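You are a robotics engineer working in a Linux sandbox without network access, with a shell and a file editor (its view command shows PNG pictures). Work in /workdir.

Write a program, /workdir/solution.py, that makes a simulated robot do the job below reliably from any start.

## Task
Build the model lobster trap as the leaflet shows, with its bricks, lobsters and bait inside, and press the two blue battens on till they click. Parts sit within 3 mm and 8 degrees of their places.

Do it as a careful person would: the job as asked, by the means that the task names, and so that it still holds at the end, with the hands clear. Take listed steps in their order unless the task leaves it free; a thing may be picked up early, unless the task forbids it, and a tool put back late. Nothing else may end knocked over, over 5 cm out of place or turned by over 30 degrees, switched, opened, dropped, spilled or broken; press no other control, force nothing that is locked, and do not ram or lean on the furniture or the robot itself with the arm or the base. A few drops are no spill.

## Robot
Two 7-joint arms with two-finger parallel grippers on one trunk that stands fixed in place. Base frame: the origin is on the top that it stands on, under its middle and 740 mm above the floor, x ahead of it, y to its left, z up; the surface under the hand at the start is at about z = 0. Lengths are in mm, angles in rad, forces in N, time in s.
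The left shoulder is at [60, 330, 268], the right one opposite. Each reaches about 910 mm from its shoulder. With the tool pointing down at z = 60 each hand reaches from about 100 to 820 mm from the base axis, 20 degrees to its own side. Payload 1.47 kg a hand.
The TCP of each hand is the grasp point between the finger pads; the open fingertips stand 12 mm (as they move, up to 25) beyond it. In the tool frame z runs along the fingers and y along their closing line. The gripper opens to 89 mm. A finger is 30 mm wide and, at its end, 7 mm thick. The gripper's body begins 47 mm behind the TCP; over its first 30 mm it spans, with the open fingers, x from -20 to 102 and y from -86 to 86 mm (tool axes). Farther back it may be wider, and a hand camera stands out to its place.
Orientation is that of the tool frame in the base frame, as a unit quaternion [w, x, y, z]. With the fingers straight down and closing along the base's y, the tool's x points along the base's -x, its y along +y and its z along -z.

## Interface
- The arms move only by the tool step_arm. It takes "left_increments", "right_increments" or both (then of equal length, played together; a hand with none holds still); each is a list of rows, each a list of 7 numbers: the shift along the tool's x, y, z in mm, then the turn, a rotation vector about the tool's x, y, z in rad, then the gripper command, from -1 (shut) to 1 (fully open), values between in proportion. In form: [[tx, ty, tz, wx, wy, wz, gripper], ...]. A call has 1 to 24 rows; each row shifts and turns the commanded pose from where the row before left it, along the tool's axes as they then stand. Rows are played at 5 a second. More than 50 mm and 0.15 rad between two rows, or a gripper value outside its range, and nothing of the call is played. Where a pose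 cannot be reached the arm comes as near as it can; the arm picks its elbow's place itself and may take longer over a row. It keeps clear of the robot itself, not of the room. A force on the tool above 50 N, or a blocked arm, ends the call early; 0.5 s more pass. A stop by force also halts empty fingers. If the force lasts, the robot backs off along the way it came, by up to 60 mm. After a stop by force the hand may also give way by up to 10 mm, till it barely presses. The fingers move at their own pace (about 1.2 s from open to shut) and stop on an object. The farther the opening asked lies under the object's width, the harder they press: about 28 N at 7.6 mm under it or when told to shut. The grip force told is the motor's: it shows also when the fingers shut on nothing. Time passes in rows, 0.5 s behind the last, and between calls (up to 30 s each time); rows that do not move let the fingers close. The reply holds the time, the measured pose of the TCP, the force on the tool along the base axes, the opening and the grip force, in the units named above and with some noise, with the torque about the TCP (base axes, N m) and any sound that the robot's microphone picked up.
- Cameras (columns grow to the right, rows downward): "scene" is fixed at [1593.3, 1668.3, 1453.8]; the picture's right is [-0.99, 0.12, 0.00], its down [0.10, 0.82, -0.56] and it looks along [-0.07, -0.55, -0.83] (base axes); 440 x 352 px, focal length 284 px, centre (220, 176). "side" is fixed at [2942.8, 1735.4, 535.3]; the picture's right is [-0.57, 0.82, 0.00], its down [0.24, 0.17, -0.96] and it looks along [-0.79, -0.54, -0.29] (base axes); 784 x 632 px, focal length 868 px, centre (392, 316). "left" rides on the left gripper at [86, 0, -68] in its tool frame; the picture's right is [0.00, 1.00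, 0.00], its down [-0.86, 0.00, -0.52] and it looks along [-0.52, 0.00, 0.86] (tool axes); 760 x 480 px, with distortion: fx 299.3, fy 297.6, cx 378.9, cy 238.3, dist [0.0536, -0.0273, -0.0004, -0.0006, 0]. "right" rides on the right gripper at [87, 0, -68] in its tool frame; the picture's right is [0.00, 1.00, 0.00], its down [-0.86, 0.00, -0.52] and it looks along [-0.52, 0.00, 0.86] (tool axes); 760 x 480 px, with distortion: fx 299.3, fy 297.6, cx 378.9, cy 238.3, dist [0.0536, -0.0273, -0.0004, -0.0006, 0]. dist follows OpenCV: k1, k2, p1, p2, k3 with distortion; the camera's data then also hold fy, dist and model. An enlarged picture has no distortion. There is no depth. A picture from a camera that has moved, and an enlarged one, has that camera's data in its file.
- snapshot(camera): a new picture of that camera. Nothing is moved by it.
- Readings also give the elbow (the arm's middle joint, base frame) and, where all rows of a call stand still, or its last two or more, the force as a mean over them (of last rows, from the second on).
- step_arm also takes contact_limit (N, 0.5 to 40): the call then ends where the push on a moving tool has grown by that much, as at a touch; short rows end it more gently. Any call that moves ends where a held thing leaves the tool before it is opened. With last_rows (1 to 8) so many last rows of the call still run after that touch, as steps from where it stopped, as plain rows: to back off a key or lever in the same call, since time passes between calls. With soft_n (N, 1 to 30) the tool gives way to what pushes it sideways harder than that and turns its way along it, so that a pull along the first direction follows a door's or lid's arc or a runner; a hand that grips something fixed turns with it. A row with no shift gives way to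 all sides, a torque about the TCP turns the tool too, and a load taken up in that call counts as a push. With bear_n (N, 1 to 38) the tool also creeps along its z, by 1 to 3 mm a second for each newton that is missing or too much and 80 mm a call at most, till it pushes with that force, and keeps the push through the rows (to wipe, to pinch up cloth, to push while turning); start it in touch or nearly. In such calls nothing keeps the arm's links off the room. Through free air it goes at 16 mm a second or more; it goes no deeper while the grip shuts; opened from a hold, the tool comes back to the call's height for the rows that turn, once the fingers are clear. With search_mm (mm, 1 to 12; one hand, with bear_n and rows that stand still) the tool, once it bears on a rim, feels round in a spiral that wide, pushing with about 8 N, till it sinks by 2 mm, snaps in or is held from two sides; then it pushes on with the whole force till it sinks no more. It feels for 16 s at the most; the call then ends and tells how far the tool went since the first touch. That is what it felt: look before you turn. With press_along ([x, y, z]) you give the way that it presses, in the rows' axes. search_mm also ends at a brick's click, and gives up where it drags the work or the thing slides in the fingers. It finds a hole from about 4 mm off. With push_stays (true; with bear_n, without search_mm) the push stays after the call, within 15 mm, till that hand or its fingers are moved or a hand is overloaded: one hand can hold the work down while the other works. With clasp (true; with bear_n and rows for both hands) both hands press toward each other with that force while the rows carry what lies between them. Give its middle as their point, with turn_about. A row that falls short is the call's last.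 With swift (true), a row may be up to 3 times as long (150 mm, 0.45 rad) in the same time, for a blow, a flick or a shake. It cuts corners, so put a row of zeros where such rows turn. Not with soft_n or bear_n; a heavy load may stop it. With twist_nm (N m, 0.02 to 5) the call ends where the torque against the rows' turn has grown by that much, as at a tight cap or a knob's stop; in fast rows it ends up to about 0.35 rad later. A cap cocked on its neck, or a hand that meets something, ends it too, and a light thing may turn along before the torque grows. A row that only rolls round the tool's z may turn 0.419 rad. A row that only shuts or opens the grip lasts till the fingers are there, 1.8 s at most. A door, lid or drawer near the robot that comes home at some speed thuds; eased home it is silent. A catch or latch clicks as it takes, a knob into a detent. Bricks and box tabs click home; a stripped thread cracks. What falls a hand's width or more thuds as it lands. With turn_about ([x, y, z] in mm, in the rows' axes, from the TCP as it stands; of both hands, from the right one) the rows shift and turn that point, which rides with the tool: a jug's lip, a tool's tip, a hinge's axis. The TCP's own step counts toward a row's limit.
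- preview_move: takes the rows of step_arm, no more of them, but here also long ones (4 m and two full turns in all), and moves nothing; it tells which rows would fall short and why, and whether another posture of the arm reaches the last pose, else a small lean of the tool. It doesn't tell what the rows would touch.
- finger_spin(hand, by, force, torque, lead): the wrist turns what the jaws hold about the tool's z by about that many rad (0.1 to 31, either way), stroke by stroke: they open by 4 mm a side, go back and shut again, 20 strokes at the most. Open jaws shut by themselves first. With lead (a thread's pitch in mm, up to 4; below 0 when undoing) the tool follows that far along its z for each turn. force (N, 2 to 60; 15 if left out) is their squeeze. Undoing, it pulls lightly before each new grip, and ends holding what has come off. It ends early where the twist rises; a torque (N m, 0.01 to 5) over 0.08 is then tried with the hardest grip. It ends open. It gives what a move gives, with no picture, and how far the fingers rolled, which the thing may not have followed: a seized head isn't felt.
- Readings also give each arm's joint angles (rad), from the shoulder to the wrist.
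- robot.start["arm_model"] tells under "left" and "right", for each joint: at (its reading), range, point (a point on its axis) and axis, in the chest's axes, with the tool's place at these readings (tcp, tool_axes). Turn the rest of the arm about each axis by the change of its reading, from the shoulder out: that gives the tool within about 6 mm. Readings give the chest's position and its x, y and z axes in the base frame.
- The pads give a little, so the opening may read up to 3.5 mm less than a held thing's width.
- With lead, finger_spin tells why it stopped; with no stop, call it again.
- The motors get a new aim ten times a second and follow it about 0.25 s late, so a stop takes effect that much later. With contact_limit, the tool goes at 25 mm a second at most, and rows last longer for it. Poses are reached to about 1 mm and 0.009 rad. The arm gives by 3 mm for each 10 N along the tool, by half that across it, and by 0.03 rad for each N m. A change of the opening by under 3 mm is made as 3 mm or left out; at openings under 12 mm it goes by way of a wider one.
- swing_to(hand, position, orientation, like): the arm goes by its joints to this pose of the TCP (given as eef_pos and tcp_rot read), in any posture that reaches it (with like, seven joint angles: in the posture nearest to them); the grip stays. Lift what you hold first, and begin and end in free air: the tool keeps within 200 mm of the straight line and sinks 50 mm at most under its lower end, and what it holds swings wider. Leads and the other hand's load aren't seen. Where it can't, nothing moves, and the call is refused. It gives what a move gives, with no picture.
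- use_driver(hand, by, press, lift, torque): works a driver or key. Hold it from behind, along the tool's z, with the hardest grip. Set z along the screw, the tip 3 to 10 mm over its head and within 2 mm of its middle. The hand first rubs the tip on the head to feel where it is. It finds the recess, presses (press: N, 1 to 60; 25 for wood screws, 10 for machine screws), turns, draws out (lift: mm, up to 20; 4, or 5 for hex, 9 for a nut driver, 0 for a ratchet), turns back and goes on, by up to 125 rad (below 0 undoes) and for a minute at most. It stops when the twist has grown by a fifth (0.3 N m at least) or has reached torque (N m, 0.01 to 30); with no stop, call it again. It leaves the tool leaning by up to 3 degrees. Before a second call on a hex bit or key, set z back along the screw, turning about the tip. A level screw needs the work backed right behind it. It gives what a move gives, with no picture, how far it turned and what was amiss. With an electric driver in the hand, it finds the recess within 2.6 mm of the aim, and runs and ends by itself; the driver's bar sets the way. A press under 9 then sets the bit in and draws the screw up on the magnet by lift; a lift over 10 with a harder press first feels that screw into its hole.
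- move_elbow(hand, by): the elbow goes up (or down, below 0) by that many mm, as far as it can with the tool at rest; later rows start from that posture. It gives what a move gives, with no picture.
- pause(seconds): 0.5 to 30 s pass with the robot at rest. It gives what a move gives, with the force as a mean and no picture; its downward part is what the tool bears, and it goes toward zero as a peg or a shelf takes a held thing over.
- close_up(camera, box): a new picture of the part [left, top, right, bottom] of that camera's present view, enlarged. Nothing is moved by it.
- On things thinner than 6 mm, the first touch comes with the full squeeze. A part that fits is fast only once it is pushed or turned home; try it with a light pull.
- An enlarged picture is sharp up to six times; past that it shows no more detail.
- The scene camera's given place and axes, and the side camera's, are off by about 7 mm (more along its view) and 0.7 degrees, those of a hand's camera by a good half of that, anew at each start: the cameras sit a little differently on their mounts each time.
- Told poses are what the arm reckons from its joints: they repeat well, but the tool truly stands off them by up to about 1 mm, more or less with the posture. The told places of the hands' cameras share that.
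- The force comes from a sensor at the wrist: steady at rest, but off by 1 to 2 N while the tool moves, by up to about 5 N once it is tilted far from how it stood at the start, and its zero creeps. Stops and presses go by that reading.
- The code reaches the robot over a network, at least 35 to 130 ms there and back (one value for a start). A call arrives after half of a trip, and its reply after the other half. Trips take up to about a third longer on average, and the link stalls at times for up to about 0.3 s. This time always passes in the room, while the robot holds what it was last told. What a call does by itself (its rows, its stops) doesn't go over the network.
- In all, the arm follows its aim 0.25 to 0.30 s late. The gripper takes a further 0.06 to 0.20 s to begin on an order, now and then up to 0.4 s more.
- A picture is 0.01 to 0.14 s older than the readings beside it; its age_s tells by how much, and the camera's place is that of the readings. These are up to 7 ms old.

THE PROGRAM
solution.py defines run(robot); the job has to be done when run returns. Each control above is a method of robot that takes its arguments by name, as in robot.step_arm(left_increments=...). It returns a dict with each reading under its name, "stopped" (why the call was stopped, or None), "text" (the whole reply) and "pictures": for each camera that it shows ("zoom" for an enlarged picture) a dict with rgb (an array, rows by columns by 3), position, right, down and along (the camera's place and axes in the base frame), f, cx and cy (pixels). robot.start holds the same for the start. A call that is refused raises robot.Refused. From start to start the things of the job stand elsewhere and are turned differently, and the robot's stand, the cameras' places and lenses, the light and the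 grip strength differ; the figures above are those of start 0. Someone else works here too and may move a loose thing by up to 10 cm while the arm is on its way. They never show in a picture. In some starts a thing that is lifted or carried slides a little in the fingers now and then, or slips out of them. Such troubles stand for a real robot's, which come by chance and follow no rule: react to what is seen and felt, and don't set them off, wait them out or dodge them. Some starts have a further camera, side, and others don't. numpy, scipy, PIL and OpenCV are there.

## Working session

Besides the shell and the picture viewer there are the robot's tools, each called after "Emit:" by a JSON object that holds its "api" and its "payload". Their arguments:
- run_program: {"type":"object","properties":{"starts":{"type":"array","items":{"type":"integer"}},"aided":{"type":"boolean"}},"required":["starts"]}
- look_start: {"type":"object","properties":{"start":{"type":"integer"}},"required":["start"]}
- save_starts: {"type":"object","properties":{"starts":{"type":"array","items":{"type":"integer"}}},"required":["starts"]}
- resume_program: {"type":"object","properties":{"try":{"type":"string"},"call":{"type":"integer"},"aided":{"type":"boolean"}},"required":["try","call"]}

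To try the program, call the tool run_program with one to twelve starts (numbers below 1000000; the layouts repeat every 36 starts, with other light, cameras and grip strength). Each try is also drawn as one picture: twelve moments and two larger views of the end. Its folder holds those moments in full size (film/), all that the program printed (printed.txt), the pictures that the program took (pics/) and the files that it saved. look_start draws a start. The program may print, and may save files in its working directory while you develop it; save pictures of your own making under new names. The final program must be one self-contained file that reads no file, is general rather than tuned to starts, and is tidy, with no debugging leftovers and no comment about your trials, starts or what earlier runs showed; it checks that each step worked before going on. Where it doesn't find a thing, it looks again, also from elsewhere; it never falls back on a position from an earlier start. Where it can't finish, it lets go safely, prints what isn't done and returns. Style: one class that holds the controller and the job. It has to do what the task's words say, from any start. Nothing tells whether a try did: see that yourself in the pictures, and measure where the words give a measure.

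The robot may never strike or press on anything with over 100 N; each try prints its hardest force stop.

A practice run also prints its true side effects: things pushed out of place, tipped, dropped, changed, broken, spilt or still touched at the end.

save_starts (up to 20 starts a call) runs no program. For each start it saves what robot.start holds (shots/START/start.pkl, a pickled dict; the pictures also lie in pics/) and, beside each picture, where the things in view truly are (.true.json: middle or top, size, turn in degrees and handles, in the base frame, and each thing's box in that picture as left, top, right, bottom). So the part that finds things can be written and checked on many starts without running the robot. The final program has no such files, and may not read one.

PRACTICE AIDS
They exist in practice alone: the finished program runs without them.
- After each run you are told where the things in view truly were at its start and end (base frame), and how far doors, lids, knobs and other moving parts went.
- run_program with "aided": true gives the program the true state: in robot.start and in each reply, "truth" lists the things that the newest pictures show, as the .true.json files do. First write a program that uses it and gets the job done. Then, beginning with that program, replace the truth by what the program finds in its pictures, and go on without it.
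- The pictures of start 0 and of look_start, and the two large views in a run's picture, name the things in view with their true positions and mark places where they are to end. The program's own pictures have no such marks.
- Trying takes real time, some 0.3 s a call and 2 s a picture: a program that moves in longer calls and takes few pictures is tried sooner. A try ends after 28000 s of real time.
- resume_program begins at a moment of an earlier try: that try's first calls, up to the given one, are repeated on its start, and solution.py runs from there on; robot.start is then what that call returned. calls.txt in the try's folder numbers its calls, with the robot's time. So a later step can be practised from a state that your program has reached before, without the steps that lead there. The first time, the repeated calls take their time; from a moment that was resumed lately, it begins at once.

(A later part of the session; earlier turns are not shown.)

```bash
cd /workdir && cat src/e_plan.py src/z_dev.py; cat sm.sh lg.sh
```

```text
# ---------------------------------------------------------------- choosing how to hold a part

STEEPEST = np.radians(54)


def slack_opening(width):
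    """The least opening that lets a part go."""
    return max(width + 5, 13)


@lru_cache(maxsize=None)
def holds_of(name):
    """The ways to hold a kind of part, in groups of one orientation: tool axes, TCP places and costs (part's frame),
    a few samples of the holds, and the sample that stands for each hold."""
    groups = []
    for way in KINDS[name].grips:
        tip, start = tip_depth(way.width), Y if way.axis[2] else Z
        for angle in np.arange(24) * np.pi / 12:
            for sign in SIDES:
                along = turn(way.axis * angle) @ start
                axes = np.c_[np.cross(sign * way.axis, along), sign * way.axis, along]
                x, _, z = ((way.points - way.target) @ axes).T
                slide, depth = (a.ravel() for a in np.meshgrid(way.slides, np.arange(-4, 20.0)))
                under = (np.abs(x - slide[:, None]) < 15) & (z < depth[:, None] - 0.4) & (z > depth[:, None] - 40)
                cover = under.sum(1) / min(len(x), 150)
                good = (cover > 0.3) & (depth < z[np.abs(x) < 20].max() + 4.5)
                cost = 1.2 * (1 - np.minimum(under.sum(1) / under[good].sum(1).max(initial=1), 1)) + np.abs(slide) / 30
                places = way.target + np.c_[slide, 0 * slide, depth - tip] @ axes.T
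                if good.any():
                    _, samples, sample_of = np.unique(np.rint(slide[good] / 27), return_index=True, return_inverse=True)
                    groups.append(Record(width=way.width, axes=axes, places=places[good], samples=samples, sample_of=sample_of,
                                         costs=(cost + way.width / 100 - 0.004 * depth)[good]))
    return groups


def like_poses(sort, where):
    """The poses in which a part would look the same."""
    if not sort.round:
        return [where @ flip for flip in sort.flips]
    count = 12 if abs(where[2, 2]) > 0.9 else 2
    return [where @ pose(yaw=np.arctan2(where[2, 1], where[2, 0]) + 2 * np.pi * k / count) for k in range(count)]


def lowest(points, cell):
    """Of the points over each cell of the ground, the lowest."""
    points = points[np.argsort(points[:, 2])]
    return points[np.unique(np.floor(points[:, :2] / cell) @ (1, 1000), return_index=True)[1]]


def grounds_at(bodies, point):
    """Height maps round a point for fingers in a tight spot, for fingers with room, and for the rest of the hand."""
    return [relief(bodies, point, half, step, growth) for half, step, growth in ((120, 1, 1.2), (120, 1, 4.5), (300, 3, 7))]


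def hand_room(grounds, width, axes, places):
    """For a hand at these places: whether it is free, and whether there is room to open wider."""
    fingers, rest = (lowest(points @ axes.T, cell) + places[:, None]
                     for points, cell in zip(hand_points(width, slack_opening(width)), (2.0, 6.0)))
    free = (headroom(grounds[0], fingers) > 1.4) & (headroom(grounds[2], rest) > 7)
    return free, headroom(grounds[1], fingers) > 1.4


def reach_costs(arm, tools, tall):
    """The cost of having an arm at these tool poses and a little above them.
    Its links must keep off the tall balls, and its hand off the columns under the shoulders."""
    raised = tools.copy()
    raised[:, 2, 3] = np.maximum(tools[:, 2, 3] + 60, 200)
    joints, room, gap = clear_postures(arm, np.concatenate([tools, raised]), tall)
    room, gap = (each.reshape(2, -1).min(0) for each in (room, gap))
    aside = ball_gap(moved_balls(tools, HAND_BALLS), COLUMN_BALLS)
    across = np.maximum(0, -tools[:, 1, 3] * np.sign(arm.points[0, 1])) / 300
    costs = across + 0.6 * np.abs(joints[:len(tools), 2]) + 2 * np.maximum(0, 0.5 - room)
    costs += np.maximum(0, 1 - gap / 20) + np.maximum(0, 3 - gap / 3) + np.maximum(0, 2.5 - aside / 16)
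    return np.where((room > 0.12) & (gap > -2) & (aside > 0), costs, np.inf)


def stance(sort, place, grounds, tall, arms, shunned, among=None):
    """One end of a transfer, where a part has a pose. It holds, for each hand and group of holds, each hold's cost
    at the best of the like poses and which pose that is. Shunned are tool poses that have failed."""
    poses, tried, tools = like_poses(sort, place), [], []
    for g, group in enumerate(holds_of(sort.name)):
        for w, where in enumerate(poses) if among is None or any(g in costs for costs in among.costs.values()) else ():
            axes = where[:3, :3] @ group.axes
            tilt = np.arccos(np.clip(-axes[2, 2], -1, 1))
            if tilt < STEEPEST:
                places = apply(where, group.places)
                free, roomy = hand_room(grounds, group.width, axes, places)
                if free.any():
                    costs = np.where(free, np.where(roomy, 0, 0.3) + 1.2 * tilt, np.inf)
                    costs += sum(np.linalg.norm(places - tool[:3, 3], axis=1) < 7
                                 for tool in shunned if (axes * tool[:3, :3]).sum() > 2.95)
                    tried.append((g, w, costs, len(tools) + group.sample_of))
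                    tools += [pose(each, axes) for each in places[group.samples]]
    result = {hand: {} for hand in arms}
    for hand, arm in arms.items() if tried else ():
        reach = reach_costs(arm, np.array(tools), tall)
        for g, w, costs, index in tried:
            best, which = result[hand].get(g, (np.inf, 0))
            result[hand][g] = np.minimum(best, costs + reach[index]), np.where(costs + reach[index] < best, w, which)
    return Record(where=place, poses=poses, grounds=grounds, costs=result)


@lru_cache(maxsize=None)
def widest_opening(name, g, k):
    """How wide the fingers may open at a hold for the part's own sake; 0 if the hand would run into the part."""
    group = holds_of(name)[g]
    points = apply(invert(pose(group.places[k], group.axes)), KINDS[name].skin)
    least, wide = slack_opening(group.width), min(group.width + 10, OPEN)
    if depth_in(finger_solids(group.width, least), points).max() > 0.5 or \
            depth_in(body_solids(group.width) + CAMERA_SOLIDS, points).max() > -4:
        return 0
    return max(wide, least) if depth_in(finger_solids(wide, wide), points).max() < -2.5 else least


def transfers(sort, take, give, hands):
    """Ways to bring a part from one stance to another in one grip, the best first."""
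    groups, ranked = holds_of(sort.name), []
    for hand in hands:
        for g in take.costs[hand].keys() & give.costs[hand].keys():
            costs = groups[g].costs + take.costs[hand][g][0] + give.costs[hand][g][0]
            ranked += [(costs[k], hand, g, k) for k in np.flatnonzero(np.isfinite(costs))]
    for cost, hand, g, k in sorted(ranked):
        if widest_opening(sort.name, g, k):
            group, start = groups[g], take.poses[take.costs[hand][g][1][k]]
            hold = pose(group.places[k], group.axes)
            tool = start @ hold
            roomy = hand_room(take.grounds, group.width, tool[:3, :3], tool[None, :3, 3])[1][0]
            yield Record(cost=cost, hand=hand, hold=hold, width=group.width, flip=invert(take.where) @ start,
                         tool=tool, goal=give.poses[give.costs[hand][g][1][k]],
                         opening=widest_opening(sort.name, g, k) if roomy else slack_opening(group.width))


def hands_apart(first, second):
    """Whether the hand that ends one transfer in the air is clear of the hand that begins the next one."""
    step, opened = invert(first.goal @ first.hold) @ second.tool, slack_opening(first.width)
    points = np.vstack([thinned(part, 250) for part in hand_points(second.width, second.opening)])
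    solids = finger_solids(first.width, opened) + body_solids(opened) + CAMERA_SOLIDS
    return step[2, 2] < 0.4 and depth_in(solids, apply(step, points)).max() < -10


def backed(tool, distance):
    """A tool pose, moved upward along the faces of the fingers."""
    across = tool[:3, 1]
    return shifted(tool, distance * unit(Z - across * across[2]))


def placed(sort, axes, point):
    """The pose of a part that is turned so and has its middle at a point."""
    return pose(point - axes @ sort.shape.middle, axes)


# ---- dev tail
import pickle as _pk, time as _t, traceback as _tb, resource as _rs, os as _os
cv2.setNumThreads(1)
np.set_printoptions(precision=2, suppress=True, linewidth=200)
_L = open('log.txt', 'w'); _F = open('fits.pkl', 'wb'); _P = _pk.Pickler(_F); _S = Record(calls=0, pics=0, depth=0, t=0, T0=_t.time(), fits=0, quiet=0)
def _log(*a):
    print('%d %.0f %.0f %.0f' % (_S.calls + CALL0, _S.t, _t.process_time(), _t.time() - _S.T0), ' ' * _S.depth, *a, file=_L, flush=True)
def _name(form):
    return next((n for n, k in KINDS.items() if k.shape is form), 'trap')
_fit = fit_pose
def fit_pose(form, start, views, others, sigma):
    f = _fit(form, start, views, others, sigma)
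    if not _S.quiet:
        _P.dump((form, start, [(v.n, v.pose, v.cast) for v in views], list(others), sigma, f)); _F.flush()
        d = apply(f.pose, form.middle) - apply(start, form.middle)
        _log('#%d' % _S.fits, _name(form), [v.n for v in views], 'sh %.2f ti %.2f n %d' % (f.share, f.tint, f.count), 'd', d, 'deg', np.degrees(turn_vector(f.pose[:3, :3] @ start[:3, :3].T)))
        _S.fits += 1
    return f
def _finder(inner, label):
    def outer(sort, *a):
        _S.quiet += 1; r = inner(sort, *a); _S.quiet -= 1; views = a[-3]
        if r: _P.dump((sort.shape, r[0].pose, [(v.n, v.pose, v.cast) for v in views], list(a[-1]), a[-2], r[0])); _F.flush(); _S.fits += 1
        _log(label, '#%d' % (_S.fits - 1) if r else '', sort.name, [v.n for v in views], ' '.join('%.2f/%.2f%s' % (f.share, f.tint, apply(f.pose, sort.shape.middle).round()) for f in r[:STOCK.get(sort.name, 1) + 1]))
        return r
    return outer
locate, locate_fallen = _finder(locate, 'locate'), _finder(locate_fallen, 'fallen')
_view_of = view_of
def view_of(picture, blockers):
    v = _view_of(picture, blockers); v.n = _S.pics; _S.pics += 1
    _P.dump(Record(n=v.n, picture={k: x for k, x in picture.items() if k != 'rgb'}, blockers=blockers)); _F.flush()
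    return v
def _traced(name):
    inner = getattr(TrapBuilder, name)
    def outer(self, *a, **k):
        _log(name, *[x if isinstance(x, (str, int, float)) else getattr(x, 'name', None) or (x[:3, 3] if getattr(x, 'shape', 0) == (4, 4) else x if getattr(x, 'shape', 0) == (3,) else '') for x in a]); _S.depth += 1
        try:
            return inner(self, *a, **k)
        except (Setback, DeadEnd) as e:
            if not getattr(e, 'told', 0): _log('SETBACK', e); e.told = 1
            raise
        finally:
            _S.depth -= 1
    setattr(TrapBuilder, name, outer)
for _n in 'survey review search fit_in fetch pick hand_over handover detour insert lower press confirm watch park swing inspect release set_down recover stand_back'.split():
    _traced(_n)
class Dev(TrapBuilder):
    dropping = None
    def call(self, control, **a):
        class Spy:
            Refused = robot_.Refused
            def __getattr__(_, name):
                def go(**a):
                    try: r = getattr(robot_, name)(**a)
                    except robot_.Refused: _S.calls += 1; raise
                    self.readings.update(r); self.told(name, a, r); return r
                return go
        self.robot = Spy()
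        return super().call(control, **a)
    def told(self, control, a, r):
        _S.calls += 1; _S.t = r.get('time_s', _S.t)
        extra = [l for l in r['text'].split('\n') if not l.startswith(('time_s', 'left_', 'right_', 'chest', 'left joints allow', 'right joints allow'))]
        if control == 'close_up':
            if r.get('truth'): _pk.dump(r['truth'], open('truth%d.pkl' % _S.pics, 'wb'))
            if any(l.startswith('heard') for l in extra): _log('> look', extra)
        else:
            h = a.get('hand') or ('left' if 'left_increments' in a else 'right')
            _log('>', control[:4], h[0], len(a.get(h + '_increments', ())), a.get('contact_limit', a.get('by', '')), np.array(r[h + '_eef_pos']), 'e', twist_between(self.aim[h], self.tool(h))[:3].round(1), 'F', np.array(r[h + '_ft_force']), 'g', r[h + '_finger_gap'], 'q3 %.2f q7 %.2f' % tuple(self.joints(h)[[2, 6]]), 'L%.0f' % ball_gap(link_balls(self.arm[h], self.joints(h)[None])[:, 1:], self.tall())[0], ' | '.join(extra).replace('the force on the tool changed by as much as was asked; the commanded pose now lies on the row\'s line, as far along as the tool got', 'TOUCH')[:300])
    def calibrate(self, views):
        _S.quiet += 1
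        try: super().calibrate(views)
        finally: _S.quiet -= 1
        _log('mount', *[m * (1, 1, 1, 1e3, 1e3, 1e3) for m in self.mount.values()], middle_of(self.floor), *self.cast.values())
    def choose(self, sort, goal):
        thing, plans, final = super().choose(sort, goal)
        for p in plans: _log('plan', p.hand, round(p.cost, 2), p.width, p.opening, middle_of(thing), 'z', p.tool[:3, 2], 'to', apply(p.goal, sort.shape.middle), 'z', (p.goal @ p.hold)[:3, 2], final)
        return thing, plans, final
    def insert(self):
        if self.load.thing.sort.name in DROP:
            DROP.remove(self.load.thing.sort.name); self.dropping = np.random.default_rng(int(abs(self.floor.pose[0, 3]) * 100) + len(DROP)).uniform(0.05, 0.75)
        return super().insert()
    def lower(self, goal, feel_round):
        return super().lower(shifted(goal, turn(Z * _S.calls) @ X * OFFSET * 0 + turn(Z * len(self.built())) @ X * OFFSET), feel_round)
    def play(self, hand, path, **options):
        if self.dropping and self.carries(hand):
            k = int(self.dropping * len(path)) + 1; self.dropping = None; _log('FORCED DROP')
            super().play(hand, path[:k], **options); self.set_fingers(hand, self.load.width + 8); self.set_fingers(hand, 0)
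        return super().play(hand, path, **options)
    def state(self):
        return dict(things=[(t.sort.name, t.pose, t.seat, t.stray) for t in self.things], mount=self.mount, aim=self.aim, opening=self.opening, bare=np.packbits(self.bare_table), bshape=self.bare_table.shape, table=self.table, cast=self.cast,
                    lens={h: {k: (v if k != 'rgb' else v.shape) for k, v in l.items()} for h, l in self.lens.items()}, arm=self.arm, readings={k: v for k, v in self.readings.items() if k.startswith(('left_', 'right_'))})
    def survey(self):
        if STATE is None: super().survey()
    def fit_in(self, sort, seat):
        if any(t.sort is sort and t.seat is not None and pose_gap(sort, t.seat, seat) < 1 for t in self.things): return
        if not self.load: _pk.dump(self.state(), open('state%d.pkl' % (_S.calls + CALL0), 'wb')); _log('STATE', _S.calls + CALL0, 'rss', _rs.getrusage(0).ru_maxrss >> 10)
        if sort.name == UNTIL: raise KeyboardInterrupt
        super().fit_in(sort, seat); _log('DONE', sort.name)
def run(robot):
    global robot_
    robot_ = robot
    if STATE is None: b = Dev(robot)
    else:
        s = _pk.loads(__import__('base64').b64decode(STATE)); b = Dev.__new__(Dev)
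        b.readings, b.arm, b.mount, b.aim, b.opening, b.load = dict(robot.start), s['arm'], s['mount'], s['aim'], s['opening'], None
        b.lens = {h: dict(l, rgb=np.zeros(l['rgb'], np.uint8)) for h, l in s['lens'].items()}
        b.bare_table = np.unpackbits(s['bare'])[:np.prod(s['bshape'])].reshape(s['bshape']) > 0
        b.table, b.cast, b.focus, b.shunned, b.clicked = s['table'], s['cast'], MEETING, [], False
        b.things = [Record(sort=KINDS[t[0]], pose=t[1], seat=t[2], stray=t[3:] == (True,)) for t in s['things']]; b.floor = next(t for t in b.things if t.sort.name == 'floor')
        b.assembly = joined([(t.sort.shape, invert(b.floor.pose) @ t.pose) for t in b.built()])
    try: b.build()
    except KeyboardInterrupt: pass
    except Exception: _log(_tb.format_exc()); print(_tb.format_exc()[-600:])
    _log('END rss', _rs.getrusage(0).ru_maxrss >> 10)
#!/bin/bash
# sm.sh RUNPREFIX : setbacks and oddities per start
for d in runs/$1_start*; do echo "== $d $(tail -1 $d/log.txt | cut -c1-60) done $(grep -c DONE $d/log.txt) retries $(grep -c 'lower.*True' $d/log.txt)"; grep "SETBACK\|FORCED\|Error\|hand_over\|set_down\|leant\|stopped in.*force on the tool was\|blocked\|thud" $d/log.txt | sed 's/  */ /g' | cut -c1-${2:-150} | head -${3:-12}; done
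lg () { awk -v a=$2 -v b=$3 '$1>=a && $1<=b' runs/$1/log.txt | sed 's/  */ /g; s/^\([0-9]*\) [0-9]* [0-9]* [0-9]*/\1/; s/ q3 .* L[-0-9]*//' | grep -v "> move\|inspect\|recover\|search\|fetch\|STATE\| watch \| park " | cut -c1-${4:-170}; }
```

```bash
cd /workdir; ls pics v start0/pics shots | head -100
```

```text
pics:

shots:
0
1
10
100
101
102
103
104
105
106
107
108
109
11
110
111
112
113
114
115
116
117
118
119
12
120
121
122
123
124
125
126
127
128
129
13
130
131
132
133
134
135
136
137
138
139
14
140
141
142
143
144
145
146
147
148
149
15
150
151
152
153
154
155
156
157
158
159
16
17
18
19
2
20
21
22
23
24
25
26
27
28
29
3
30
31
32
33
34
35
4
5
6
7
8
9
```

```bash
cd /workdir && cat src/d_sight.py | sed -n 1,330p
```

```text
# ---------------------------------------------------------------- pictures

# the hue (degrees) and saturation of each colour in glaring light, at its palest and at its deepest; then their spread
COLOURS = {"wood": ((50, 0.15), (35, 0.35), (33, 0.88), 0.05), "buoy": ((50, 0.3), (45, 0.55), (48, 0.95), 0.045),
           "bead": ((11, 0.16), (20, 0.62), (27, 0.93), 0.035), "brick": ((10, 0.32), (11, 0.55), (18, 0.88), 0.035),
           "lobster": ((0, 0.3), (1, 0.45), (8, 0.93), 0.045), "batten": ((210, 0.45), (210, 0.55), (210, 0.9), 0.07),
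           "tray": ((140, 0.15), (140, 0.22), (145, 0.4), 0.07), "table": ((210, 0.15), (210, 0.22), (210, 0.35), 0.07),
           "paper": ((0, 0), (0, 0), (50, 0.1), 0.06)}
GLARE = 225
CHROMAS = (-0.18, 0.16), (-0.27, -0.16)  # log(red / green) and log(blue / green) of the table and of the trays


def view_of(picture, blockers):
    """An undistorted picture with its camera; blockers are bodies (shape, pose, growth) that may stand in the way."""
    told = pose(picture["position"], upright(np.transpose([picture[axis] for axis in ("right", "down", "along")])))
    smooth = cv2.GaussianBlur(picture["rgb"].astype(np.float32), (0, 0), 0.9)
    return Record(smooth=smooth, told=told, pose=told, f=picture["f"], blockers=blockers, maps={}, cast=np.zeros(2),
                  centre=np.array([picture["cx"], picture["cy"]]) - 0.5)


def edge_field(smooth):
    """The strength of edges times the cosine and the sine of twice their normal's direction."""
    root = np.sqrt(smooth + 20)
    gx, gy = (cv2.Sobel(root, cv2.CV_32F, *order, scale=0.125) for order in ((1, 0), (0, 1)))
    cosine, sine = (gx * gx - gy * gy) @ np.ones(3, np.float32), (gx * gy) @ np.full(3, 2, np.float32)
    return cv2.merge([cosine, sine]) / (np.hypot(cosine, sine) + 0.12)[..., None]


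def edge_map(view, level):
    """The view's edge field, blurred and shrunk by two to the power of level."""
    if level not in view.maps:
        view.maps[level] = cv2.pyrDown(edge_map(view, level - 1)) if level else edge_field(view.smooth)
    return view.maps[level]


def colour_cast(views):
    """By how much a camera shifts the chroma, judged from the table's and the trays' together."""
    pixels = np.log(np.vstack([view.smooth[::6, ::6].reshape(-1, 3) for view in views]) + 6)
    chroma, ticks = pixels[:, ::2] - pixels[:, 1:2], np.linspace(-0.355, 0.355, 72)
    table, tray = (cv2.GaussianBlur(np.histogram2d(*(chroma - known).T, ticks)[0], (0, 0), 4) for known in CHROMAS)
    return ticks[list(np.unravel_index(np.argmax(table * np.sqrt(tray)), table.shape))] + 0.005


@lru_cache(maxsize=None)
def colour_table(colours):
    """How likely (0 to 255) each hue and saturation is to be one of the colours, without glare and with it."""
    def shade(hue, saturation):
        return saturation * np.exp(1j * np.radians(hue))

    shades, likely = shade(np.arange(361)[:, None, None], np.linspace(0, 1, 101)[:, None]), {}
    for name, (glaring, pale, deep, spread) in COLOURS.items():
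        distances = [np.abs(shades - np.linspace(shade(*pale), shade(*end), 30)).min(2) for end in (deep, glaring)]
        likely[name] = np.exp(-0.5 * (np.minimum.accumulate(distances) / spread) ** 2)
    return np.uint8(255 * np.minimum(sum(map(likely.get, colours)) / (np.max(list(likely.values()), 0) + 0.003), 1))


def colour_map(view, colours):
    """How likely (0 to 255) each pixel is to have one of the colours."""
    if colours not in view.maps:
        balanced = (view.smooth + 6) * np.exp(-np.insert(view.cast, 1, 0), dtype=np.float32)
        hue, saturation, value = cv2.split(cv2.cvtColor(balanced, cv2.COLOR_RGB2HSV))
        view.maps[colours] = colour_table(colours)[np.int32(value > GLARE), np.int32(hue + 0.5), np.int32(100 * saturation + 0.5)]
    return view.maps[colours]


def sample(image, pixels):
    return cv2.remap(image, np.asarray(pixels, np.float32), None, cv2.INTER_LINEAR, borderMode=cv2.BORDER_REPLICATE)


def project(view, points):
    """Pixels and depths of points in the base frame."""
    local = (points - view.pose[:3, 3]) @ view.pose[:3, :3]
    depth = np.maximum(local[..., 2], 1.0)
    return local[..., :2] / depth[..., None] * view.f + view.centre, depth


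def in_picture(view, points):
    pixels, depth = project(view, points)
    return ((pixels > 5) & (pixels < np.array(view.smooth.shape[1::-1]) - 6)).all(-1) & (depth > 20)


def hidden(eye, points, bodies):
    """Which points lie behind or inside one of the bodies, given as (shape, pose, growth)."""
    def passing(start, rays, middle, reach):
        nearest = np.clip(rays @ (middle - start) / (rays * rays).sum(1), 0, 1)
        return ((start - middle + rays * nearest[:, None]) ** 2).sum(1) < reach ** 2

    result = np.zeros(len(points), bool)
    for form, where, growth in bodies:
        start, rays = apply(invert(where), eye), (points - eye) @ where[:3, :3]
        index = np.flatnonzero(~result & passing(start, rays, form.middle, form.radius + 2 * abs(growth)))
        for part in form.solids if len(index) else ():
            height = part.planes[:, :3] @ start + part.planes[:, 3] - growth
            slope = part.planes[:, :3] @ rays[index].T
            cut = -height[:, None] / np.where(np.abs(slope) < 1e-9, 1e-9, slope)
            enter, leave = np.where(slope <= -1e-9, cut, 0).max(0), np.where(slope <= -1e-9, 1, cut).min(0)
            result[index] |= np.maximum(enter, 0) < np.minimum(leave, 1)
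    return result


def facing_edges(form, eye):
    """The edge points of a shape that would show from a place in its own frame."""
    towards = eye - form.edges[:, :3]
    first, second = ((towards * form.edges[:, k:k + 3]).sum(1) > 0 for k in (6, 9))
    return np.flatnonzero(np.where(form.edges[:, 12] > 0, first | second, first ^ second))


def mouths(edges):
    """Edge points, with the rims of holes raised to their faces."""
    return edges[:, :3] + edges[:, 6:9] * edges[:, 13:]


def visible_edges(view, form, where, others, most):
    """Indices of the edge points that the view shows, up to about the number given."""
    eye = view.pose[:3, 3]
    index = facing_edges(form, apply(invert(where), eye))
    index = thinned(index[in_picture(view, apply(where, form.edges[index, :3]))], 2 * most)
    bodies = [(form, where, -0.25)] + others + view.blockers
    return index[~hidden(eye, apply(where, mouths(form.edges[index])), bodies)]


def visible_inner(view, form, where, others):
    """The points inside a shape at which the view should show its colour."""
    points = apply(where, form.inner)
    return form.inner[in_picture(view, points) & ~hidden(view.pose[:3, 3], points, others + view.blockers)]


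def pixel_slopes(view, where, local):
    """The pixels of a body's points, their depths, and how the pixels move with a twist of the body."""
    pixels, depth = project(view, apply(where, local))
    lens = np.concatenate([np.tile(np.eye(2) * view.f, (len(local), 1, 1)), (view.centre - pixels)[..., None]], 2)
    by_shift = lens / depth[:, None, None] @ view.pose[:3, :3].T @ where[:3, :3]
    return pixels, depth, np.concatenate([by_shift, np.cross(local[:, None], by_shift)], 2)


def edge_normals(slopes, edges):
    return unit((slopes[..., :3] @ edges[:, 3:6, None])[:, ::-1, 0]) * (-1, 1)


def doubled(normals):
    return np.c_[normals[:, 0] ** 2 - normals[:, 1] ** 2, 2 * normals[:, 0] * normals[:, 1]].astype(np.float32)


# ---------------------------------------------------------------- fitting shapes to pictures

def evened(slopes):
    """Weights that favour the few edge points which alone pin down some way of moving."""
    lever = (slopes @ np.linalg.inv(slopes.T @ slopes + np.diag([3.0] * 3 + [3e3] * 3)) * slopes).sum(1)
    return 0.5 + 0.5 * lever / max(lever.mean(), 1e-9)


def pose_scores(form, where, twists, views, others, blur):
    """How well edges and colour agree with the views for each twist of a pose; blur is in mm."""
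    edge, tint, edge_count, tint_count = 0, 0, 30, 10
    twists = twists.astype(np.float32)
    for view in views:
        edges = form.edges[visible_edges(view, form, where, others, 700 // (len(views) + 1))]
        if len(edges):
            pixels, depth, slopes = pixel_slopes(view, where, edges[:, :3])
            normals = edge_normals(slopes, edges)
            weights = evened((normals[:, None] @ slopes)[:, 0] * depth[:, None] / view.f)
            level = int(np.clip(np.rint(np.log2(blur * view.f / np.median(depth))), 0, 5))
            moved = (twists @ slopes.reshape(-1, 6).T.astype(np.float32) + pixels.ravel()) / 2 ** level
            field = sample(edge_map(view, level), moved.reshape(len(twists), -1, 2))
            edge = edge + field.reshape(len(twists), -1) @ (doubled(normals) * weights[:, None]).ravel()
            edge_count += len(edges)
        inner = thinned(visible_inner(view, form, where, others), 60)
        if len(inner):
            pixels, _, slopes = pixel_slopes(view, where, inner)
            moved = (twists @ slopes.reshape(-1, 6).T + pixels.ravel()).reshape(len(twists), -1, 2)
            tint = tint + sample(colour_map(view, form.colours), moved).sum(1) / 255
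            tint_count += len(inner)
    return np.zeros(len(twists)) + edge / edge_count + 0.4 * tint / tint_count


def search_pose(form, start, views, others, sigma):
    """The best pose found by ever narrower random draws; sigma maps normal draws to twists of the start."""
    rng = np.random.default_rng(0)
    extent = np.linalg.norm(sigma[:3]) + 0.5 * form.radius * np.linalg.norm(sigma[3:])
    rounds = int(np.clip(np.log(max(extent, 0.1) / 0.5) / np.log(1.7), 1, 8))
    where, parents, offset = start, np.zeros((1, 6)), np.zeros(6)
    for stage in range(rounds):
        scale = 1.3 / 1.7 ** stage
        count = 900 if stage == 0 else 400
        draws = np.vstack([parents, parents[np.arange(count) % len(parents)] + scale * rng.normal(size=(count, 6))])
        scores = pose_scores(form, where, (draws - offset) @ sigma.T, views, others, 0.1 * extent * scale)
        parents = draws[np.argsort(0.003 * (draws ** 2).sum(1) - scores)[:max(3, 14 - 3 * stage)]]
        where, offset = twisted(where, sigma @ (parents[0] - offset)), parents[0]
    return where


def nearest_edges(view, colours, pixels, normals, spread):
    """For each edge point, the offset in pixels to the likeliest edge in the picture, and that edge's merit."""
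    reach = int(np.clip(2.5 * np.median(spread), 3, 40))
    steps = np.arange(-reach - 2, reach + 3)
    across = pixels[:, None] + normals[:, None] * steps[None, :, None]
    along = normals[:, None, ::-1] * (-1, 1)
    colour = sum(sample(view.smooth, across + along * k) for k in (-1.5, 0, 1.5)) / 3
    change = np.linalg.norm(colour[:, 2:] - colour[:, :-2], axis=2)
    strength = change / (2 * np.sqrt(colour.mean((1, 2))[:, None] + 20))
    left, middle, right = strength[:, :-2], strength[:, 1:-1], strength[:, 2:]
    tint = sample(colour_map(view, colours), across) / 255
    merit = np.where((middle >= left) & (middle > right) & (middle > 0.25), middle / (middle + 0.8), 0)
    merit = merit * (0.15 + 0.85 * np.maximum(tint[:, :-4], tint[:, 4:]))
    offset = steps[2:-2] + 0.5 * (right - left) / np.maximum(2 * middle - left - right, 1e-6)
    best = (merit * np.exp(-0.5 * np.minimum((offset / spread[:, None]) ** 2, 50))).argmax(1)
    rows = np.arange(len(best))
    return np.where(merit[rows, best] > 0, offset[rows, best], 0), merit[rows, best]


def edge_equations(view, form, where, index, spread_mm):
    """Misses (mm) of a shape's edges in a view, their weights, and their slopes for a twist of the shape."""
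    edges = form.edges[index]
    pixels, depth, slopes = pixel_slopes(view, where, edges[:, :3])
    normals, scale = edge_normals(slopes, edges), view.f / depth
    spread = np.maximum(spread_mm * scale, 0.8)
    offset, merit = nearest_edges(view, form.colours, pixels, normals, spread)
    weight = merit / (1 + (offset / spread) ** 2) ** 2 / (0.3 ** 2 + (0.6 / scale) ** 2)
    return Record(miss=offset / scale, weight=weight, slope=(normals[:, None] @ slopes)[:, 0] / scale[:, None],
                  found=np.minimum(merit / 0.4, 1) * (np.abs(offset) < np.maximum(0.6 * scale, 1.1)))


def found_share(sets):
    """The share of edges found. It is low too where those that pin down some shift are not, as at a strip's ends."""
    found, shifts = np.concatenate([e.found for e in sets]), np.vstack([e.slope[:, :3] for e in sets])
    weakest = eigh((shifts.T * found) @ shifts + 3 * np.eye(3), shifts.T @ shifts + 3 * np.eye(3))[0][0]
    return min(sum(e.found @ evened(e.slope) for e in sets) / (len(found) + 5), 1.6 * weakest)


def fit_pose(form, start, views, others, sigma):
    """Moves a shape onto its edges in the views, from a start whose doubt is sigma (as in search_pose).

    Gives the pose, the share of visible edges found, their number, the share of its colour, and the weight of
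    the evidence for twists of the pose.
    """
    where, evidence, share, count = search_pose(form, start, views, others, sigma), np.zeros((6, 6)), 0.0, 0
    trust = np.linalg.inv(sigma @ sigma.T + np.diag([1e-6] * 3 + [1e-10] * 3))
    for stage, spread in enumerate((1.0, 0.8, 0.6, 0.5, 0.4, 0.35)):
        if stage % 3 == 0:
            indices = [visible_edges(view, form, where, others, 1600 // (len(views) + 1)) for view in views]
        sets = [edge_equations(view, form, where, index, spread) for view, index in zip(views, indices) if len(index)]
        if sets:
            evidence = sum((e.slope.T * e.weight) @ e.slope for e in sets) / 6
            pull = trust @ twist_between(where, start) + sum((e.slope.T * e.weight) @ e.miss for e in sets) / 6
            where = twisted(where, np.linalg.solve(trust + evidence, pull))
            share, count = found_share(sets), sum(len(e.found) for e in sets)
    inner = [(view, apply(where, visible_inner(view, form, where, others))) for view in views]
    tint = [value for view, points in inner if len(points)
            for value in sample(colour_map(view, form.colours), project(view, points)[0][None])[0]]
    return Record(pose=where, share=share, count=count, tint=np.mean(tint) / 255 if tint else 0.0, evidence=evidence)


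def insight(form, where, eye, bodies):
    """The weight of the evidence for twists of a shape's pose that a picture from a place would give."""
    local = apply(invert(where), eye)
    edges = form.edges[thinned(facing_edges(form, local), 80)]
    edges = edges[~hidden(eye, apply(where, mouths(edges)), bodies)]
    normals = unit(np.cross(edges[:, 3:6], edges[:, :3] - local))
    slopes = np.c_[normals, np.cross(edges[:, :3], normals)]
    return slopes.T @ slopes / (1 + np.linalg.norm(local) / 200) ** 2


def doubt(where, shift, rise, spin, tilt, about=None):
    """The sigma of a pose that is unsure sideways, in height, about the vertical and in tilt, round a point of it."""
    back = where[:3, :3].T
    sigma = np.zeros((6, 6))
    sigma[:3, :3], sigma[3:, 3:] = back * (shift, shift, rise), back * (tilt, tilt, spin)
    if about is not None:
        sigma[:3, 3:] = np.cross(about, sigma[3:, 3:].T).T
    return sigma


# ---------------------------------------------------------------- finding shapes on the table

CELL = 2.5


def free_pixels(view):
    """1 where no blocker stands before the camera."""
    height, width = view.smooth.shape[:2]
    if "free" not in view.maps:
        pixels = np.dstack(np.meshgrid(np.arange(4, width, 8), np.arange(4, height, 8)))
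        rays = np.c_[(pixels.reshape(-1, 2) - view.centre) / view.f, np.ones(pixels.size // 2)]
        free = ~hidden(view.pose[:3, 3], apply(view.pose, 300 * rays), view.blockers).reshape(pixels.shape[:2])
        view.maps["free"] = cv2.erode(free.astype(np.float32), None)
    return cv2.resize(view.maps["free"], (width, height))


def plan_view(views, area, z, colours):
    """Edge field and colour share of the level plane at z as the views agree on it, over the box round an area
    (a convex outline); columns run along x."""
    (x0, y0), (x1, y1) = area.min(0), area.max(0)
    size = int((x1 - x0) / CELL), int((y1 - y0) / CELL)
    total, weights = 0, 0.3
    for view in views:
        lens = np.array([[view.f, 0, view.centre[0]], [0, view.f, view.centre[1]], [0, 0, 1]])
        plane = lens @ invert(view.pose)[:3] @ np.array([[CELL, 0, x0], [0, CELL, y0], [0, 0, z], [0, 0, 1]])
        step = view.f * CELL / max(view.pose[2, 3] - z, 50)
        stack = cv2.merge([view.smooth, colour_map(view, colours) / np.float32(255)])
        stack, free = (cv2.warpPerspective(image, plane, size, flags=cv2.INTER_LINEAR | cv2.WARP_INVERSE_MAP)
                       for image in (cv2.blur(stack, (int(step) | 1,) * 2), free_pixels(view)))
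        ahead = plane[2, 0] * np.arange(size[0]) + plane[2, 1] * np.arange(size[1])[:, None] + plane[2, 2] > 50
        weight = cv2.erode(free * ahead, None)[..., None]
        total = total + weight * np.dstack([edge_field(np.ascontiguousarray(stack[..., :3])), stack[..., 3] - 0.5])
        weights = weights + weight
    return (total / weights).astype(np.float32)


def table_outline(views, area):
    """The outline of the table's top, a little widened."""
    top = (plan_view(views, area, 0, ("table", "tray"))[..., 2] > 0.1).astype(np.uint8)
    top = cv2.dilate(cv2.erode(top, np.ones((5, 5))), np.ones((17, 17)))
    _, labels, stats, _ = cv2.connectedComponentsWithStats(top)
    sizes = stats[1:, cv2.CC_STAT_AREA]
    cells = np.argwhere(np.isin(labels, 1 + np.flatnonzero(sizes > 0.15 * sizes.max(initial=0))))[:, ::-1]
    return area.min(0) + CELL * cv2.convexHull(np.float32(cells))[:, 0] if len(cells) else area


def top_view(form, rest):
    """What shows of a resting shape from above: level edges (place, normal), and points of its top."""
    eye = apply(rest, form.middle) + Z * 1e5
    edges = form.edges[facing_edges(form, apply(invert(rest), eye))]
    for above, growth in ((0, -0.25), (20, 0.5)):
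        edges = edges[~hidden(eye, apply(rest, mouths(edges)) + Z * above, [(form, rest, growth)])]
    tangents = edges[:, 3:6] @ rest[:3, :3].T
    level = np.abs(tangents[:, 2]) < 0.7
    ground = relief([(form, shifted(rest, Z * 100))], eye, form.radius, CELL, 0)
    top = np.c_[ground.corner + CELL * np.argwhere(ground.heights > 0), ground.heights[ground.heights > 0] - 100]
```

```bash
cd /workdir && sed -n 330,602p src/d_sight.py
```

```text
    top = np.c_[ground.corner + CELL * np.argwhere(ground.heights > 0), ground.heights[ground.heights > 0] - 100]
    return apply(rest, edges[level, :3]), unit(np.cross(Z, tangents[level])), top


def sightings(form, rest, period, views, area, most, blur):
    """Likely poses of a shape that lies as in rest, shifted and turned by up to a period, the best first."""
    points, normals, top = top_view(form, rest)
    level = np.median(points[:, 2]) if period else apply(rest, form.middle)[2]
    plan = cv2.GaussianBlur(plan_view(views, area, level, form.hue), (0, 0), blur)
    corner, middle = area.min(0), apply(rest, form.middle) * (1, 1, 0)
    inside = cv2.fillConvexPoly(np.zeros(plan.shape[:2], np.float32), ((area - corner) / CELL).astype(np.int32), 1)
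    if ((plan[..., 2] + 0.5) * inside).max() < 0.3:
        return []
    reach = np.linalg.norm((points - middle)[:, :2], axis=1).max()
    half = int(reach / CELL) + 3
    plan = cv2.copyMakeBorder(plan, half, half, half, half, cv2.BORDER_CONSTANT)
    found = []
    for yaw in np.linspace(0, period, int(period * reach / (7 * blur)) + 1, endpoint=False):
        spin = pose(yaw=yaw) @ pose(-middle)
        template = np.zeros((2 * half + 1, 2 * half + 1, 3), np.float32)
        for places, channels, values in ((points, slice(0, 2), doubled(normals @ spin[:3, :3].T)), (top, 2, 0.7)):
            columns, rows = np.rint(apply(spin, places)[:, :2] / CELL).astype(int).T + half
            np.add.at(template[..., channels], (rows, columns), values / len(places))
        score = cv2.matchTemplate(plan, template, cv2.TM_CCORR) * inside
        rows, columns = np.nonzero((score == cv2.dilate(score, np.ones((7, 7)))) & (score > 0.07))
        for k in np.argsort(-score[rows, columns])[:most]:
            place = (corner[0] + CELL * columns[k], corner[1] + CELL * rows[k], 0)
            found.append((score[rows[k], columns[k]], pose(place) @ spin @ rest))
    return sorted(found, key=lambda item: -item[0])


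def pose_gap(sort, first, second):
    """How far (mm) a part's corners lie apart in two poses, in its nearest like turn."""
    corners = sort.shape.corners * (0, 0, 1) if sort.round else sort.shape.corners
    return min(np.linalg.norm(apply(first @ flip, corners) - apply(second, corners), axis=1).max() for flip in sort.flips)


def overlap(form, where, bodies):
    """Whether a shape, without its pegs, runs well into one of the bodies."""
    points = np.vstack([form.inner, thinned(form.edges[:, :3], 300)])
    points = apply(where, points[points[:, 2] >= 0])
    for body, place, *_ in bodies:
        if np.linalg.norm(apply(place, body.middle) - apply(where, form.middle)) < body.radius + form.radius:
            depth = depth_in(body.solids, apply(invert(place), points))
            if (depth > 1.5).mean() > 0.02 or (depth > -2).mean() > 0.6:
                return True
    return False


def standing_doubt(sort, where, shift, loose):
    """The sigma of a thing on the table; a loose one may also lean."""
    spin = 0 if sort.round and abs(where[2, 2]) > 0.9 else min(1.3 * shift / sort.shape.radius, 0.2)
    rise, tilt = (4, min(7 / sort.shape.radius, 0.25)) if loose else (0.3, 0.004)
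    return doubt(where, shift, rise, spin, tilt, sort.shape.middle)


def free_doubt(form, where, shift):
    """The sigma of a shape whose points may be off by about a distance in any way."""
    sigma = np.diag(np.r_[np.full(3, shift), np.minimum(shift / spread_of(form), 0.25)])
    sigma[:3, 3:] = np.cross(form.middle, sigma[3:, 3:]).T
    return sigma


def held_doubt(sort, tool, held, slide, aside):
    """The sigma of a part that may have slid down between the pads, or aside; held is its pose in the tool's axes."""
    wobble = 0.04 if sort.name == "lobster" else 0.01
    pitch = max(slide, aside) * min(1.5 / sort.shape.radius, 0.025)
    ways = np.array([Z, tool[2, :3] * (1, 0, 1)]) * slide
    scales = np.diag([0, 0, 0, wobble, pitch, wobble])
    scales[:3, :3] = np.linalg.cholesky(np.diag([aside, 0.6, 0.5]) ** 2 + ways.T @ ways / 2)
    return doubt(held, 1, 1, 1, 1, invert(held)[:3, 3]) @ scales


def grade(fit):
    return fit.share + 0.4 * min(fit.tint, 1.5 * fit.share)


def best_roll(sort, fit, views, others):
    """A block has much the same outline however it is rolled about its length, so a middling fit is tried at all rolls."""
    form, fits = sort.shape, [fit]
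    for angle in np.arange(1, 6) * np.pi / 6 if len(sort.flips) == 4 and fit.tint > 0.5 and 0.3 < fit.share < 0.8 else ():
        start = fit.pose @ pose(form.middle, turn(X * angle)) @ pose(-form.middle)
        fits.append(fit_pose(form, start, views, others, free_doubt(form, start, 3)))
    return max(fits, key=lambda each: grade(each) + 0.04 * (each is fit))


def settle(sort, fit, views, others):
    """A freely fitted part, refitted as lying in one of its resting ways where the views allow that."""
    fit = best_roll(sort, fit, views, others)
    middle, options = apply(fit.pose, sort.shape.middle), []
    for rest in sort.usual + sort.rests:
        for flip in sort.flips:
            axes = (fit.pose @ flip)[:3, :3]
            if sort.round and abs(rest[2, 2]) < 0.5:
                axes = axes @ turn(Z * (np.arctan2(axes[2, 1], axes[2, 0]) - np.arctan2(rest[2, 1], rest[2, 0])))
            up = axes @ rest[2, :3]
            height = apply(rest, sort.shape.middle)[2]
            if up[2] > 0.97 and abs(height - middle[2]) < 4:
                axes = turn(unit(np.cross(up, Z)) * np.arccos(min(up[2], 1))) @ axes
                options.append((up[2], pose(np.r_[middle[:2], height] - axes @ sort.shape.middle, axes)))
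    if options:
        start = max(options, key=lambda option: option[0])[1]
        flat = fit_pose(sort.shape, start, views, others, standing_doubt(sort, start, 1.5, False))
        if grade(flat) > grade(fit) - 0.04:
            return flat
    return fit


def locate(sort, count, views, area, others):
    """The best fits of up to count things of a sort that lie in a usual way and run into none of the other bodies."""
    form, starts = sort.shape, []
    blur, shift = (0.6, 3.5 if sort.round else 2.4) if sort.seats else (1.8, 13)
    for rest in sort.usual:
        upright_ = abs(rest[2, 2]) > 0.9
        mirrored = any(np.allclose((rest @ flip @ invert(rest))[:3, :3], turn(Z * np.pi), atol=0.01) for flip in sort.flips)
        period = 0 if sort.round and upright_ else np.pi if mirrored else 2 * np.pi
        picked = []
        for score, where in sightings(form, rest, period, views, area, 3 * count + 6, blur)[:300]:
            if all(pose_gap(sort, where, earlier) > 8 + 0.1 * form.radius for _, earlier in picked):
                if not overlap(form, where, others):
                    picked.append((score, where))
                    if len(picked) == 2 * count + 2:
                        break
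        starts += picked
    loose, fits = form.radius < 75 and form.colours != WOOD, []
    for _, where in sorted(starts, key=lambda start: -start[0])[:3 * count + 3]:
        fit = fit_pose(form, where, views, others, standing_doubt(sort, where, shift, loose))
        fits.append(settle(sort, fit, views, others) if loose else fit)
    return best_apart(form, fits, others)


def best_apart(form, fits, others):
    """The fits that run neither into the other bodies nor into better fits, the best first."""
    chosen = []
    for fit in sorted(fits, key=grade, reverse=True):
        if not overlap(form, fit.pose, others + [(form, earlier.pose) for earlier in chosen]):
            chosen.append(fit)
    return chosen


# ---------------------------------------------------------------- finding a part that has fallen

def unexplained(view, form, area, others):
    """A view's edge field and the share of a shape's colour, ever more shrunk, without what other bodies account for.
    What lies before a body of that colour, the leaflet's drawings or the area's border counts less."""
    kept, shaded = (np.full(view.smooth.shape[:2], value, np.float32) for value in (1, 0.3))
    inside = np.pad(area + 30 * unit(area.mean(0) - area), ((0, 0), (0, 1)))
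    cv2.fillConvexPoly(shaded, cv2.convexHull(project(view, inside)[0].astype(np.int32)), 1)
    for body, where, _ in others:
        index = visible_edges(view, body, where, [each for each in others if each[1] is not where], 3000)
        pixels, depth = project(view, apply(where, body.edges[index, :3]))
        for pixel, radius in zip(np.rint(pixels).astype(int).tolist(), 2.2 * view.f / depth):
            cv2.circle(kept, pixel, int(radius + 0.5), 0, -1)
        for part in body.solids if set(body.colours) & {*form.colours, "paper"} else ():
            pixels, depth = project(view, apply(where, part.corners))
            if depth.min() > 20:
                cv2.fillConvexPoly(shaded, cv2.convexHull(pixels.astype(np.int32)), 0.3 if body.hue == ("paper",) else 0.6)
    colour = colour_map(view, form.colours) * shaded * free_pixels(view) / 255
    maps = [np.dstack([edge_map(view, 0) * (kept * cv2.dilate(colour, np.ones((5, 5))))[..., None], colour])]
    for _ in range(5):
        maps.append(cv2.pyrDown(maps[-1]))
    return maps


def spread_of(form):
    """How far (mm) a shape's points move for a turn of one radian about each of its axes."""
    spread = form.edges[:, :3].var(0)
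    return np.sqrt(spread.sum() - spread)


def spun(axes, vectors):
    return axes @ Rotation.from_rotvec(vectors).as_matrix().astype(np.float32)


def come_to_rest(form, places, axes, ground, rng):
    """Lets copies of a shape tip over on a height map, their middles above the places. Gives middles and axes."""
    points = np.vstack([rng.permutation(form.corners)[:16], rng.permutation(form.edges[:, :3])[:int(form.radius / 3) + 16]])
    points, spread, rows = np.float32(points - form.middle), spread_of(form), np.arange(len(axes))
    offsets, heights = np.float32((places - ground.corner) / ground.step + 0.5), np.float32(ground.heights)
    lowest_z, lowest_axes = np.full(len(axes), np.inf), axes.copy()
    for step in 0.6 * spread.mean() * 0.7 ** np.arange(12):
        x, y, z = (axes[:, k] @ points.T for k in range(3))
        needed = heights[np.int32(x / ground.step + offsets[:, :1]), np.int32(y / ground.step + offsets[:, 1:])] - z
        support = needed.argmax(1)
        lower = needed[rows, support] < lowest_z
        lowest_z[lower], lowest_axes[lower] = needed[rows, support][lower], axes[lower]
        axes = spun(axes, step * unit(np.cross(points[support], axes[:, 2]) / spread) / np.maximum(spread, step))
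    return np.float32(np.c_[places, lowest_z]), lowest_axes


def rough_scores(form, middles, axes, views, maps, blur, most):
    """How well many poses of a shape agree with what is unexplained in the views; blur is in mm."""
    rng = np.random.default_rng(most)
    edges, inner = np.float32(rng.permutation(form.edges)[:most]), rng.permutation(form.inner)[:most // 4]
    points = np.float32(np.vstack([edges[:, :3], edges[:, :3] + edges[:, 3:6], inner]) - form.middle)
    edge, tint, edge_count, count = 0, 0, 0.1 * most, len(edges)
    for view, levels in zip(views, maps):
        eyes = ((np.float32(view.pose[:3, 3]) - middles)[:, None] @ axes)[:, 0]
        first, second = (eyes @ edges[:, k:k + 3].T > (points[:count] * edges[:, k:k + 3]).sum(1) for k in (6, 9))
        facing = np.where(edges[:, 12] > 0, first | second, first ^ second)
        back = np.float32(view.pose[:3, :3].T) @ axes
        x, y, z = (back[:, k] @ points.T - (back[:, k] * eyes).sum(1, keepdims=True) for k in range(3))
        z = np.maximum(z, 1)
        x, y = x / z, y / z
        dx, dy = (each[:, count:2 * count] - each[:, :count] for each in (x, y))
        shrink = 2 ** int(np.clip(np.rint(np.log2(blur * view.f / np.median(z[:, 0]))), 0, 5))
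        columns, rows = (np.delete(each, np.s_[count:2 * count], 1) * float(view.f / shrink) + float(centre / shrink)
                         for each, centre in zip((x, y), view.centre))
        field = cv2.remap(levels[shrink.bit_length() - 1], columns, rows, cv2.INTER_LINEAR)
        along = (field[:, :count, 0] * (dy * dy - dx * dx) - 2 * field[:, :count, 1] * dx * dy) / (dx * dx + dy * dy + 1e-12)
        edge, edge_count, tint = edge + (along * facing).sum(1), edge_count + facing.sum(1), tint + field[:, count:, 2].mean(1)
    return edge / edge_count + 0.3 * tint / len(views)


def locate_fallen(sort, views, area, others):
    """The best fits of a part that lies in any way on the table or on the other bodies."""
    form, rng, count = sort.shape, np.random.default_rng(0), 12000
    low, high, blur = area.min(0), area.max(0), min(5, form.radius / 10)
    ground = relief([each[:2] for each in others], (low + high) / 2, (high - low).max() / 2 + form.radius + 30, 3, 1.5)
    maps = [unexplained(view, form, area, others) for view in views]

    def dropped(places):
        return come_to_rest(form, places, np.float32(Rotation.from_quat(rng.normal(size=(len(places), 4))).as_matrix()),
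                            ground, rng)

    def ranked(batches, blur_, most):
        """The best of each set of like poses."""
        order = np.argsort(-np.concatenate([rough_scores(form, *batch, views, maps, blur_, most) for batch in batches]))
        places, turned = (np.concatenate(each)[order[:count]] for each in zip(*batches))
        keys = np.rint(np.c_[places / (4 * blur), 3 * turned[..., 2], 3 * turned[..., 0] * (not sort.round)])
        best = np.sort(np.unique(keys, axis=0, return_index=True)[1])[:2000]
        return places[best], turned[best]

    middles, axes = ranked([dropped(rng.uniform(low, high, (count, 2))) for _ in range(int(np.prod(high - low) / 3e4) + 1)], 5, 48)
    middles, axes = ranked([(middles, axes), dropped(middles[np.arange(count) % 60, :2] + rng.uniform(-4, 4, (count, 2)))], blur, 240)
    for kept, step in ((400, blur), (200, 0.7 * blur), (100, 0.5 * blur), (60, 0.3 * blur), (40, 0.2 * blur)):
        parents = np.arange(count // 2) % min(kept, len(axes))
        shifts, turns = np.float32(rng.normal(size=(2, len(parents), 3)) * step * rng.random((len(parents), 1)))
        middles, axes = ranked([(middles[parents] + shifts, spun(axes[parents], turns / spread_of(form)))], 0.7 * step, 240)
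    starts = []
    for middle, turned in zip(middles[:60], map(upright, axes)):
        where = pose(middle - turned @ form.middle, turned)
        if all(pose_gap(sort, where, earlier) > 5 for earlier in starts):
            starts.append(where)
    fits = [fit_pose(form, where, views, others, free_doubt(form, where, 2)) for where in starts[:int(4 + 400 / form.radius)]]
    return best_apart(form, [settle(sort, fit, views, others) for fit in sorted(fits, key=grade)[-3:]], others)


def mount_errors(sights, floor):
    """The twists by which the two cameras sit off their told places, and the floor's pose.

    Sights are (hand, told camera pose, the floor's fit in that picture). Each arm may stand a little off as a whole.
    """
    weights = []
    for _, told, fit in sights:
        step = invert(fit.pose) @ told
        carry = np.block([[step[:3, :3], np.cross(step[:3, 3], step[:3, :3].T).T], [np.zeros((3, 3)), step[:3, :3]]])
        wobble = carry * np.repeat([0.4, 0.0008], 3)
        spread = np.linalg.inv(fit.evidence + np.eye(6) * 1e-4) + wobble @ wobble.T
        weights.append(np.linalg.cholesky(np.linalg.inv(spread)).T)

    def unpacked(values):
        mounts, offsets = values[3:].reshape(2, 2, 6) * np.repeat([1, 0.002], 3)
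        place = twisted(floor, np.r_[values[:2], 0, 0, 0, values[2] / 200])
        return dict(zip(HANDS, 8 * mounts)), place, dict(zip(HANDS, offsets))

    def misses(values):
        mounts, place, offsets = unpacked(values)
        seen = (told @ invert(twisted(told, mounts[hand])) @ twisted(place, offsets[hand]) for hand, told, _ in sights)
        rows = [weight @ twist_between(fit.pose, where) for (_, _, fit), weight, where in zip(sights, weights, seen)]
        return np.concatenate(rows + [values[3:]])

    return unpacked(least_squares(misses, np.zeros(27), loss="soft_l1").x)[:2]
```

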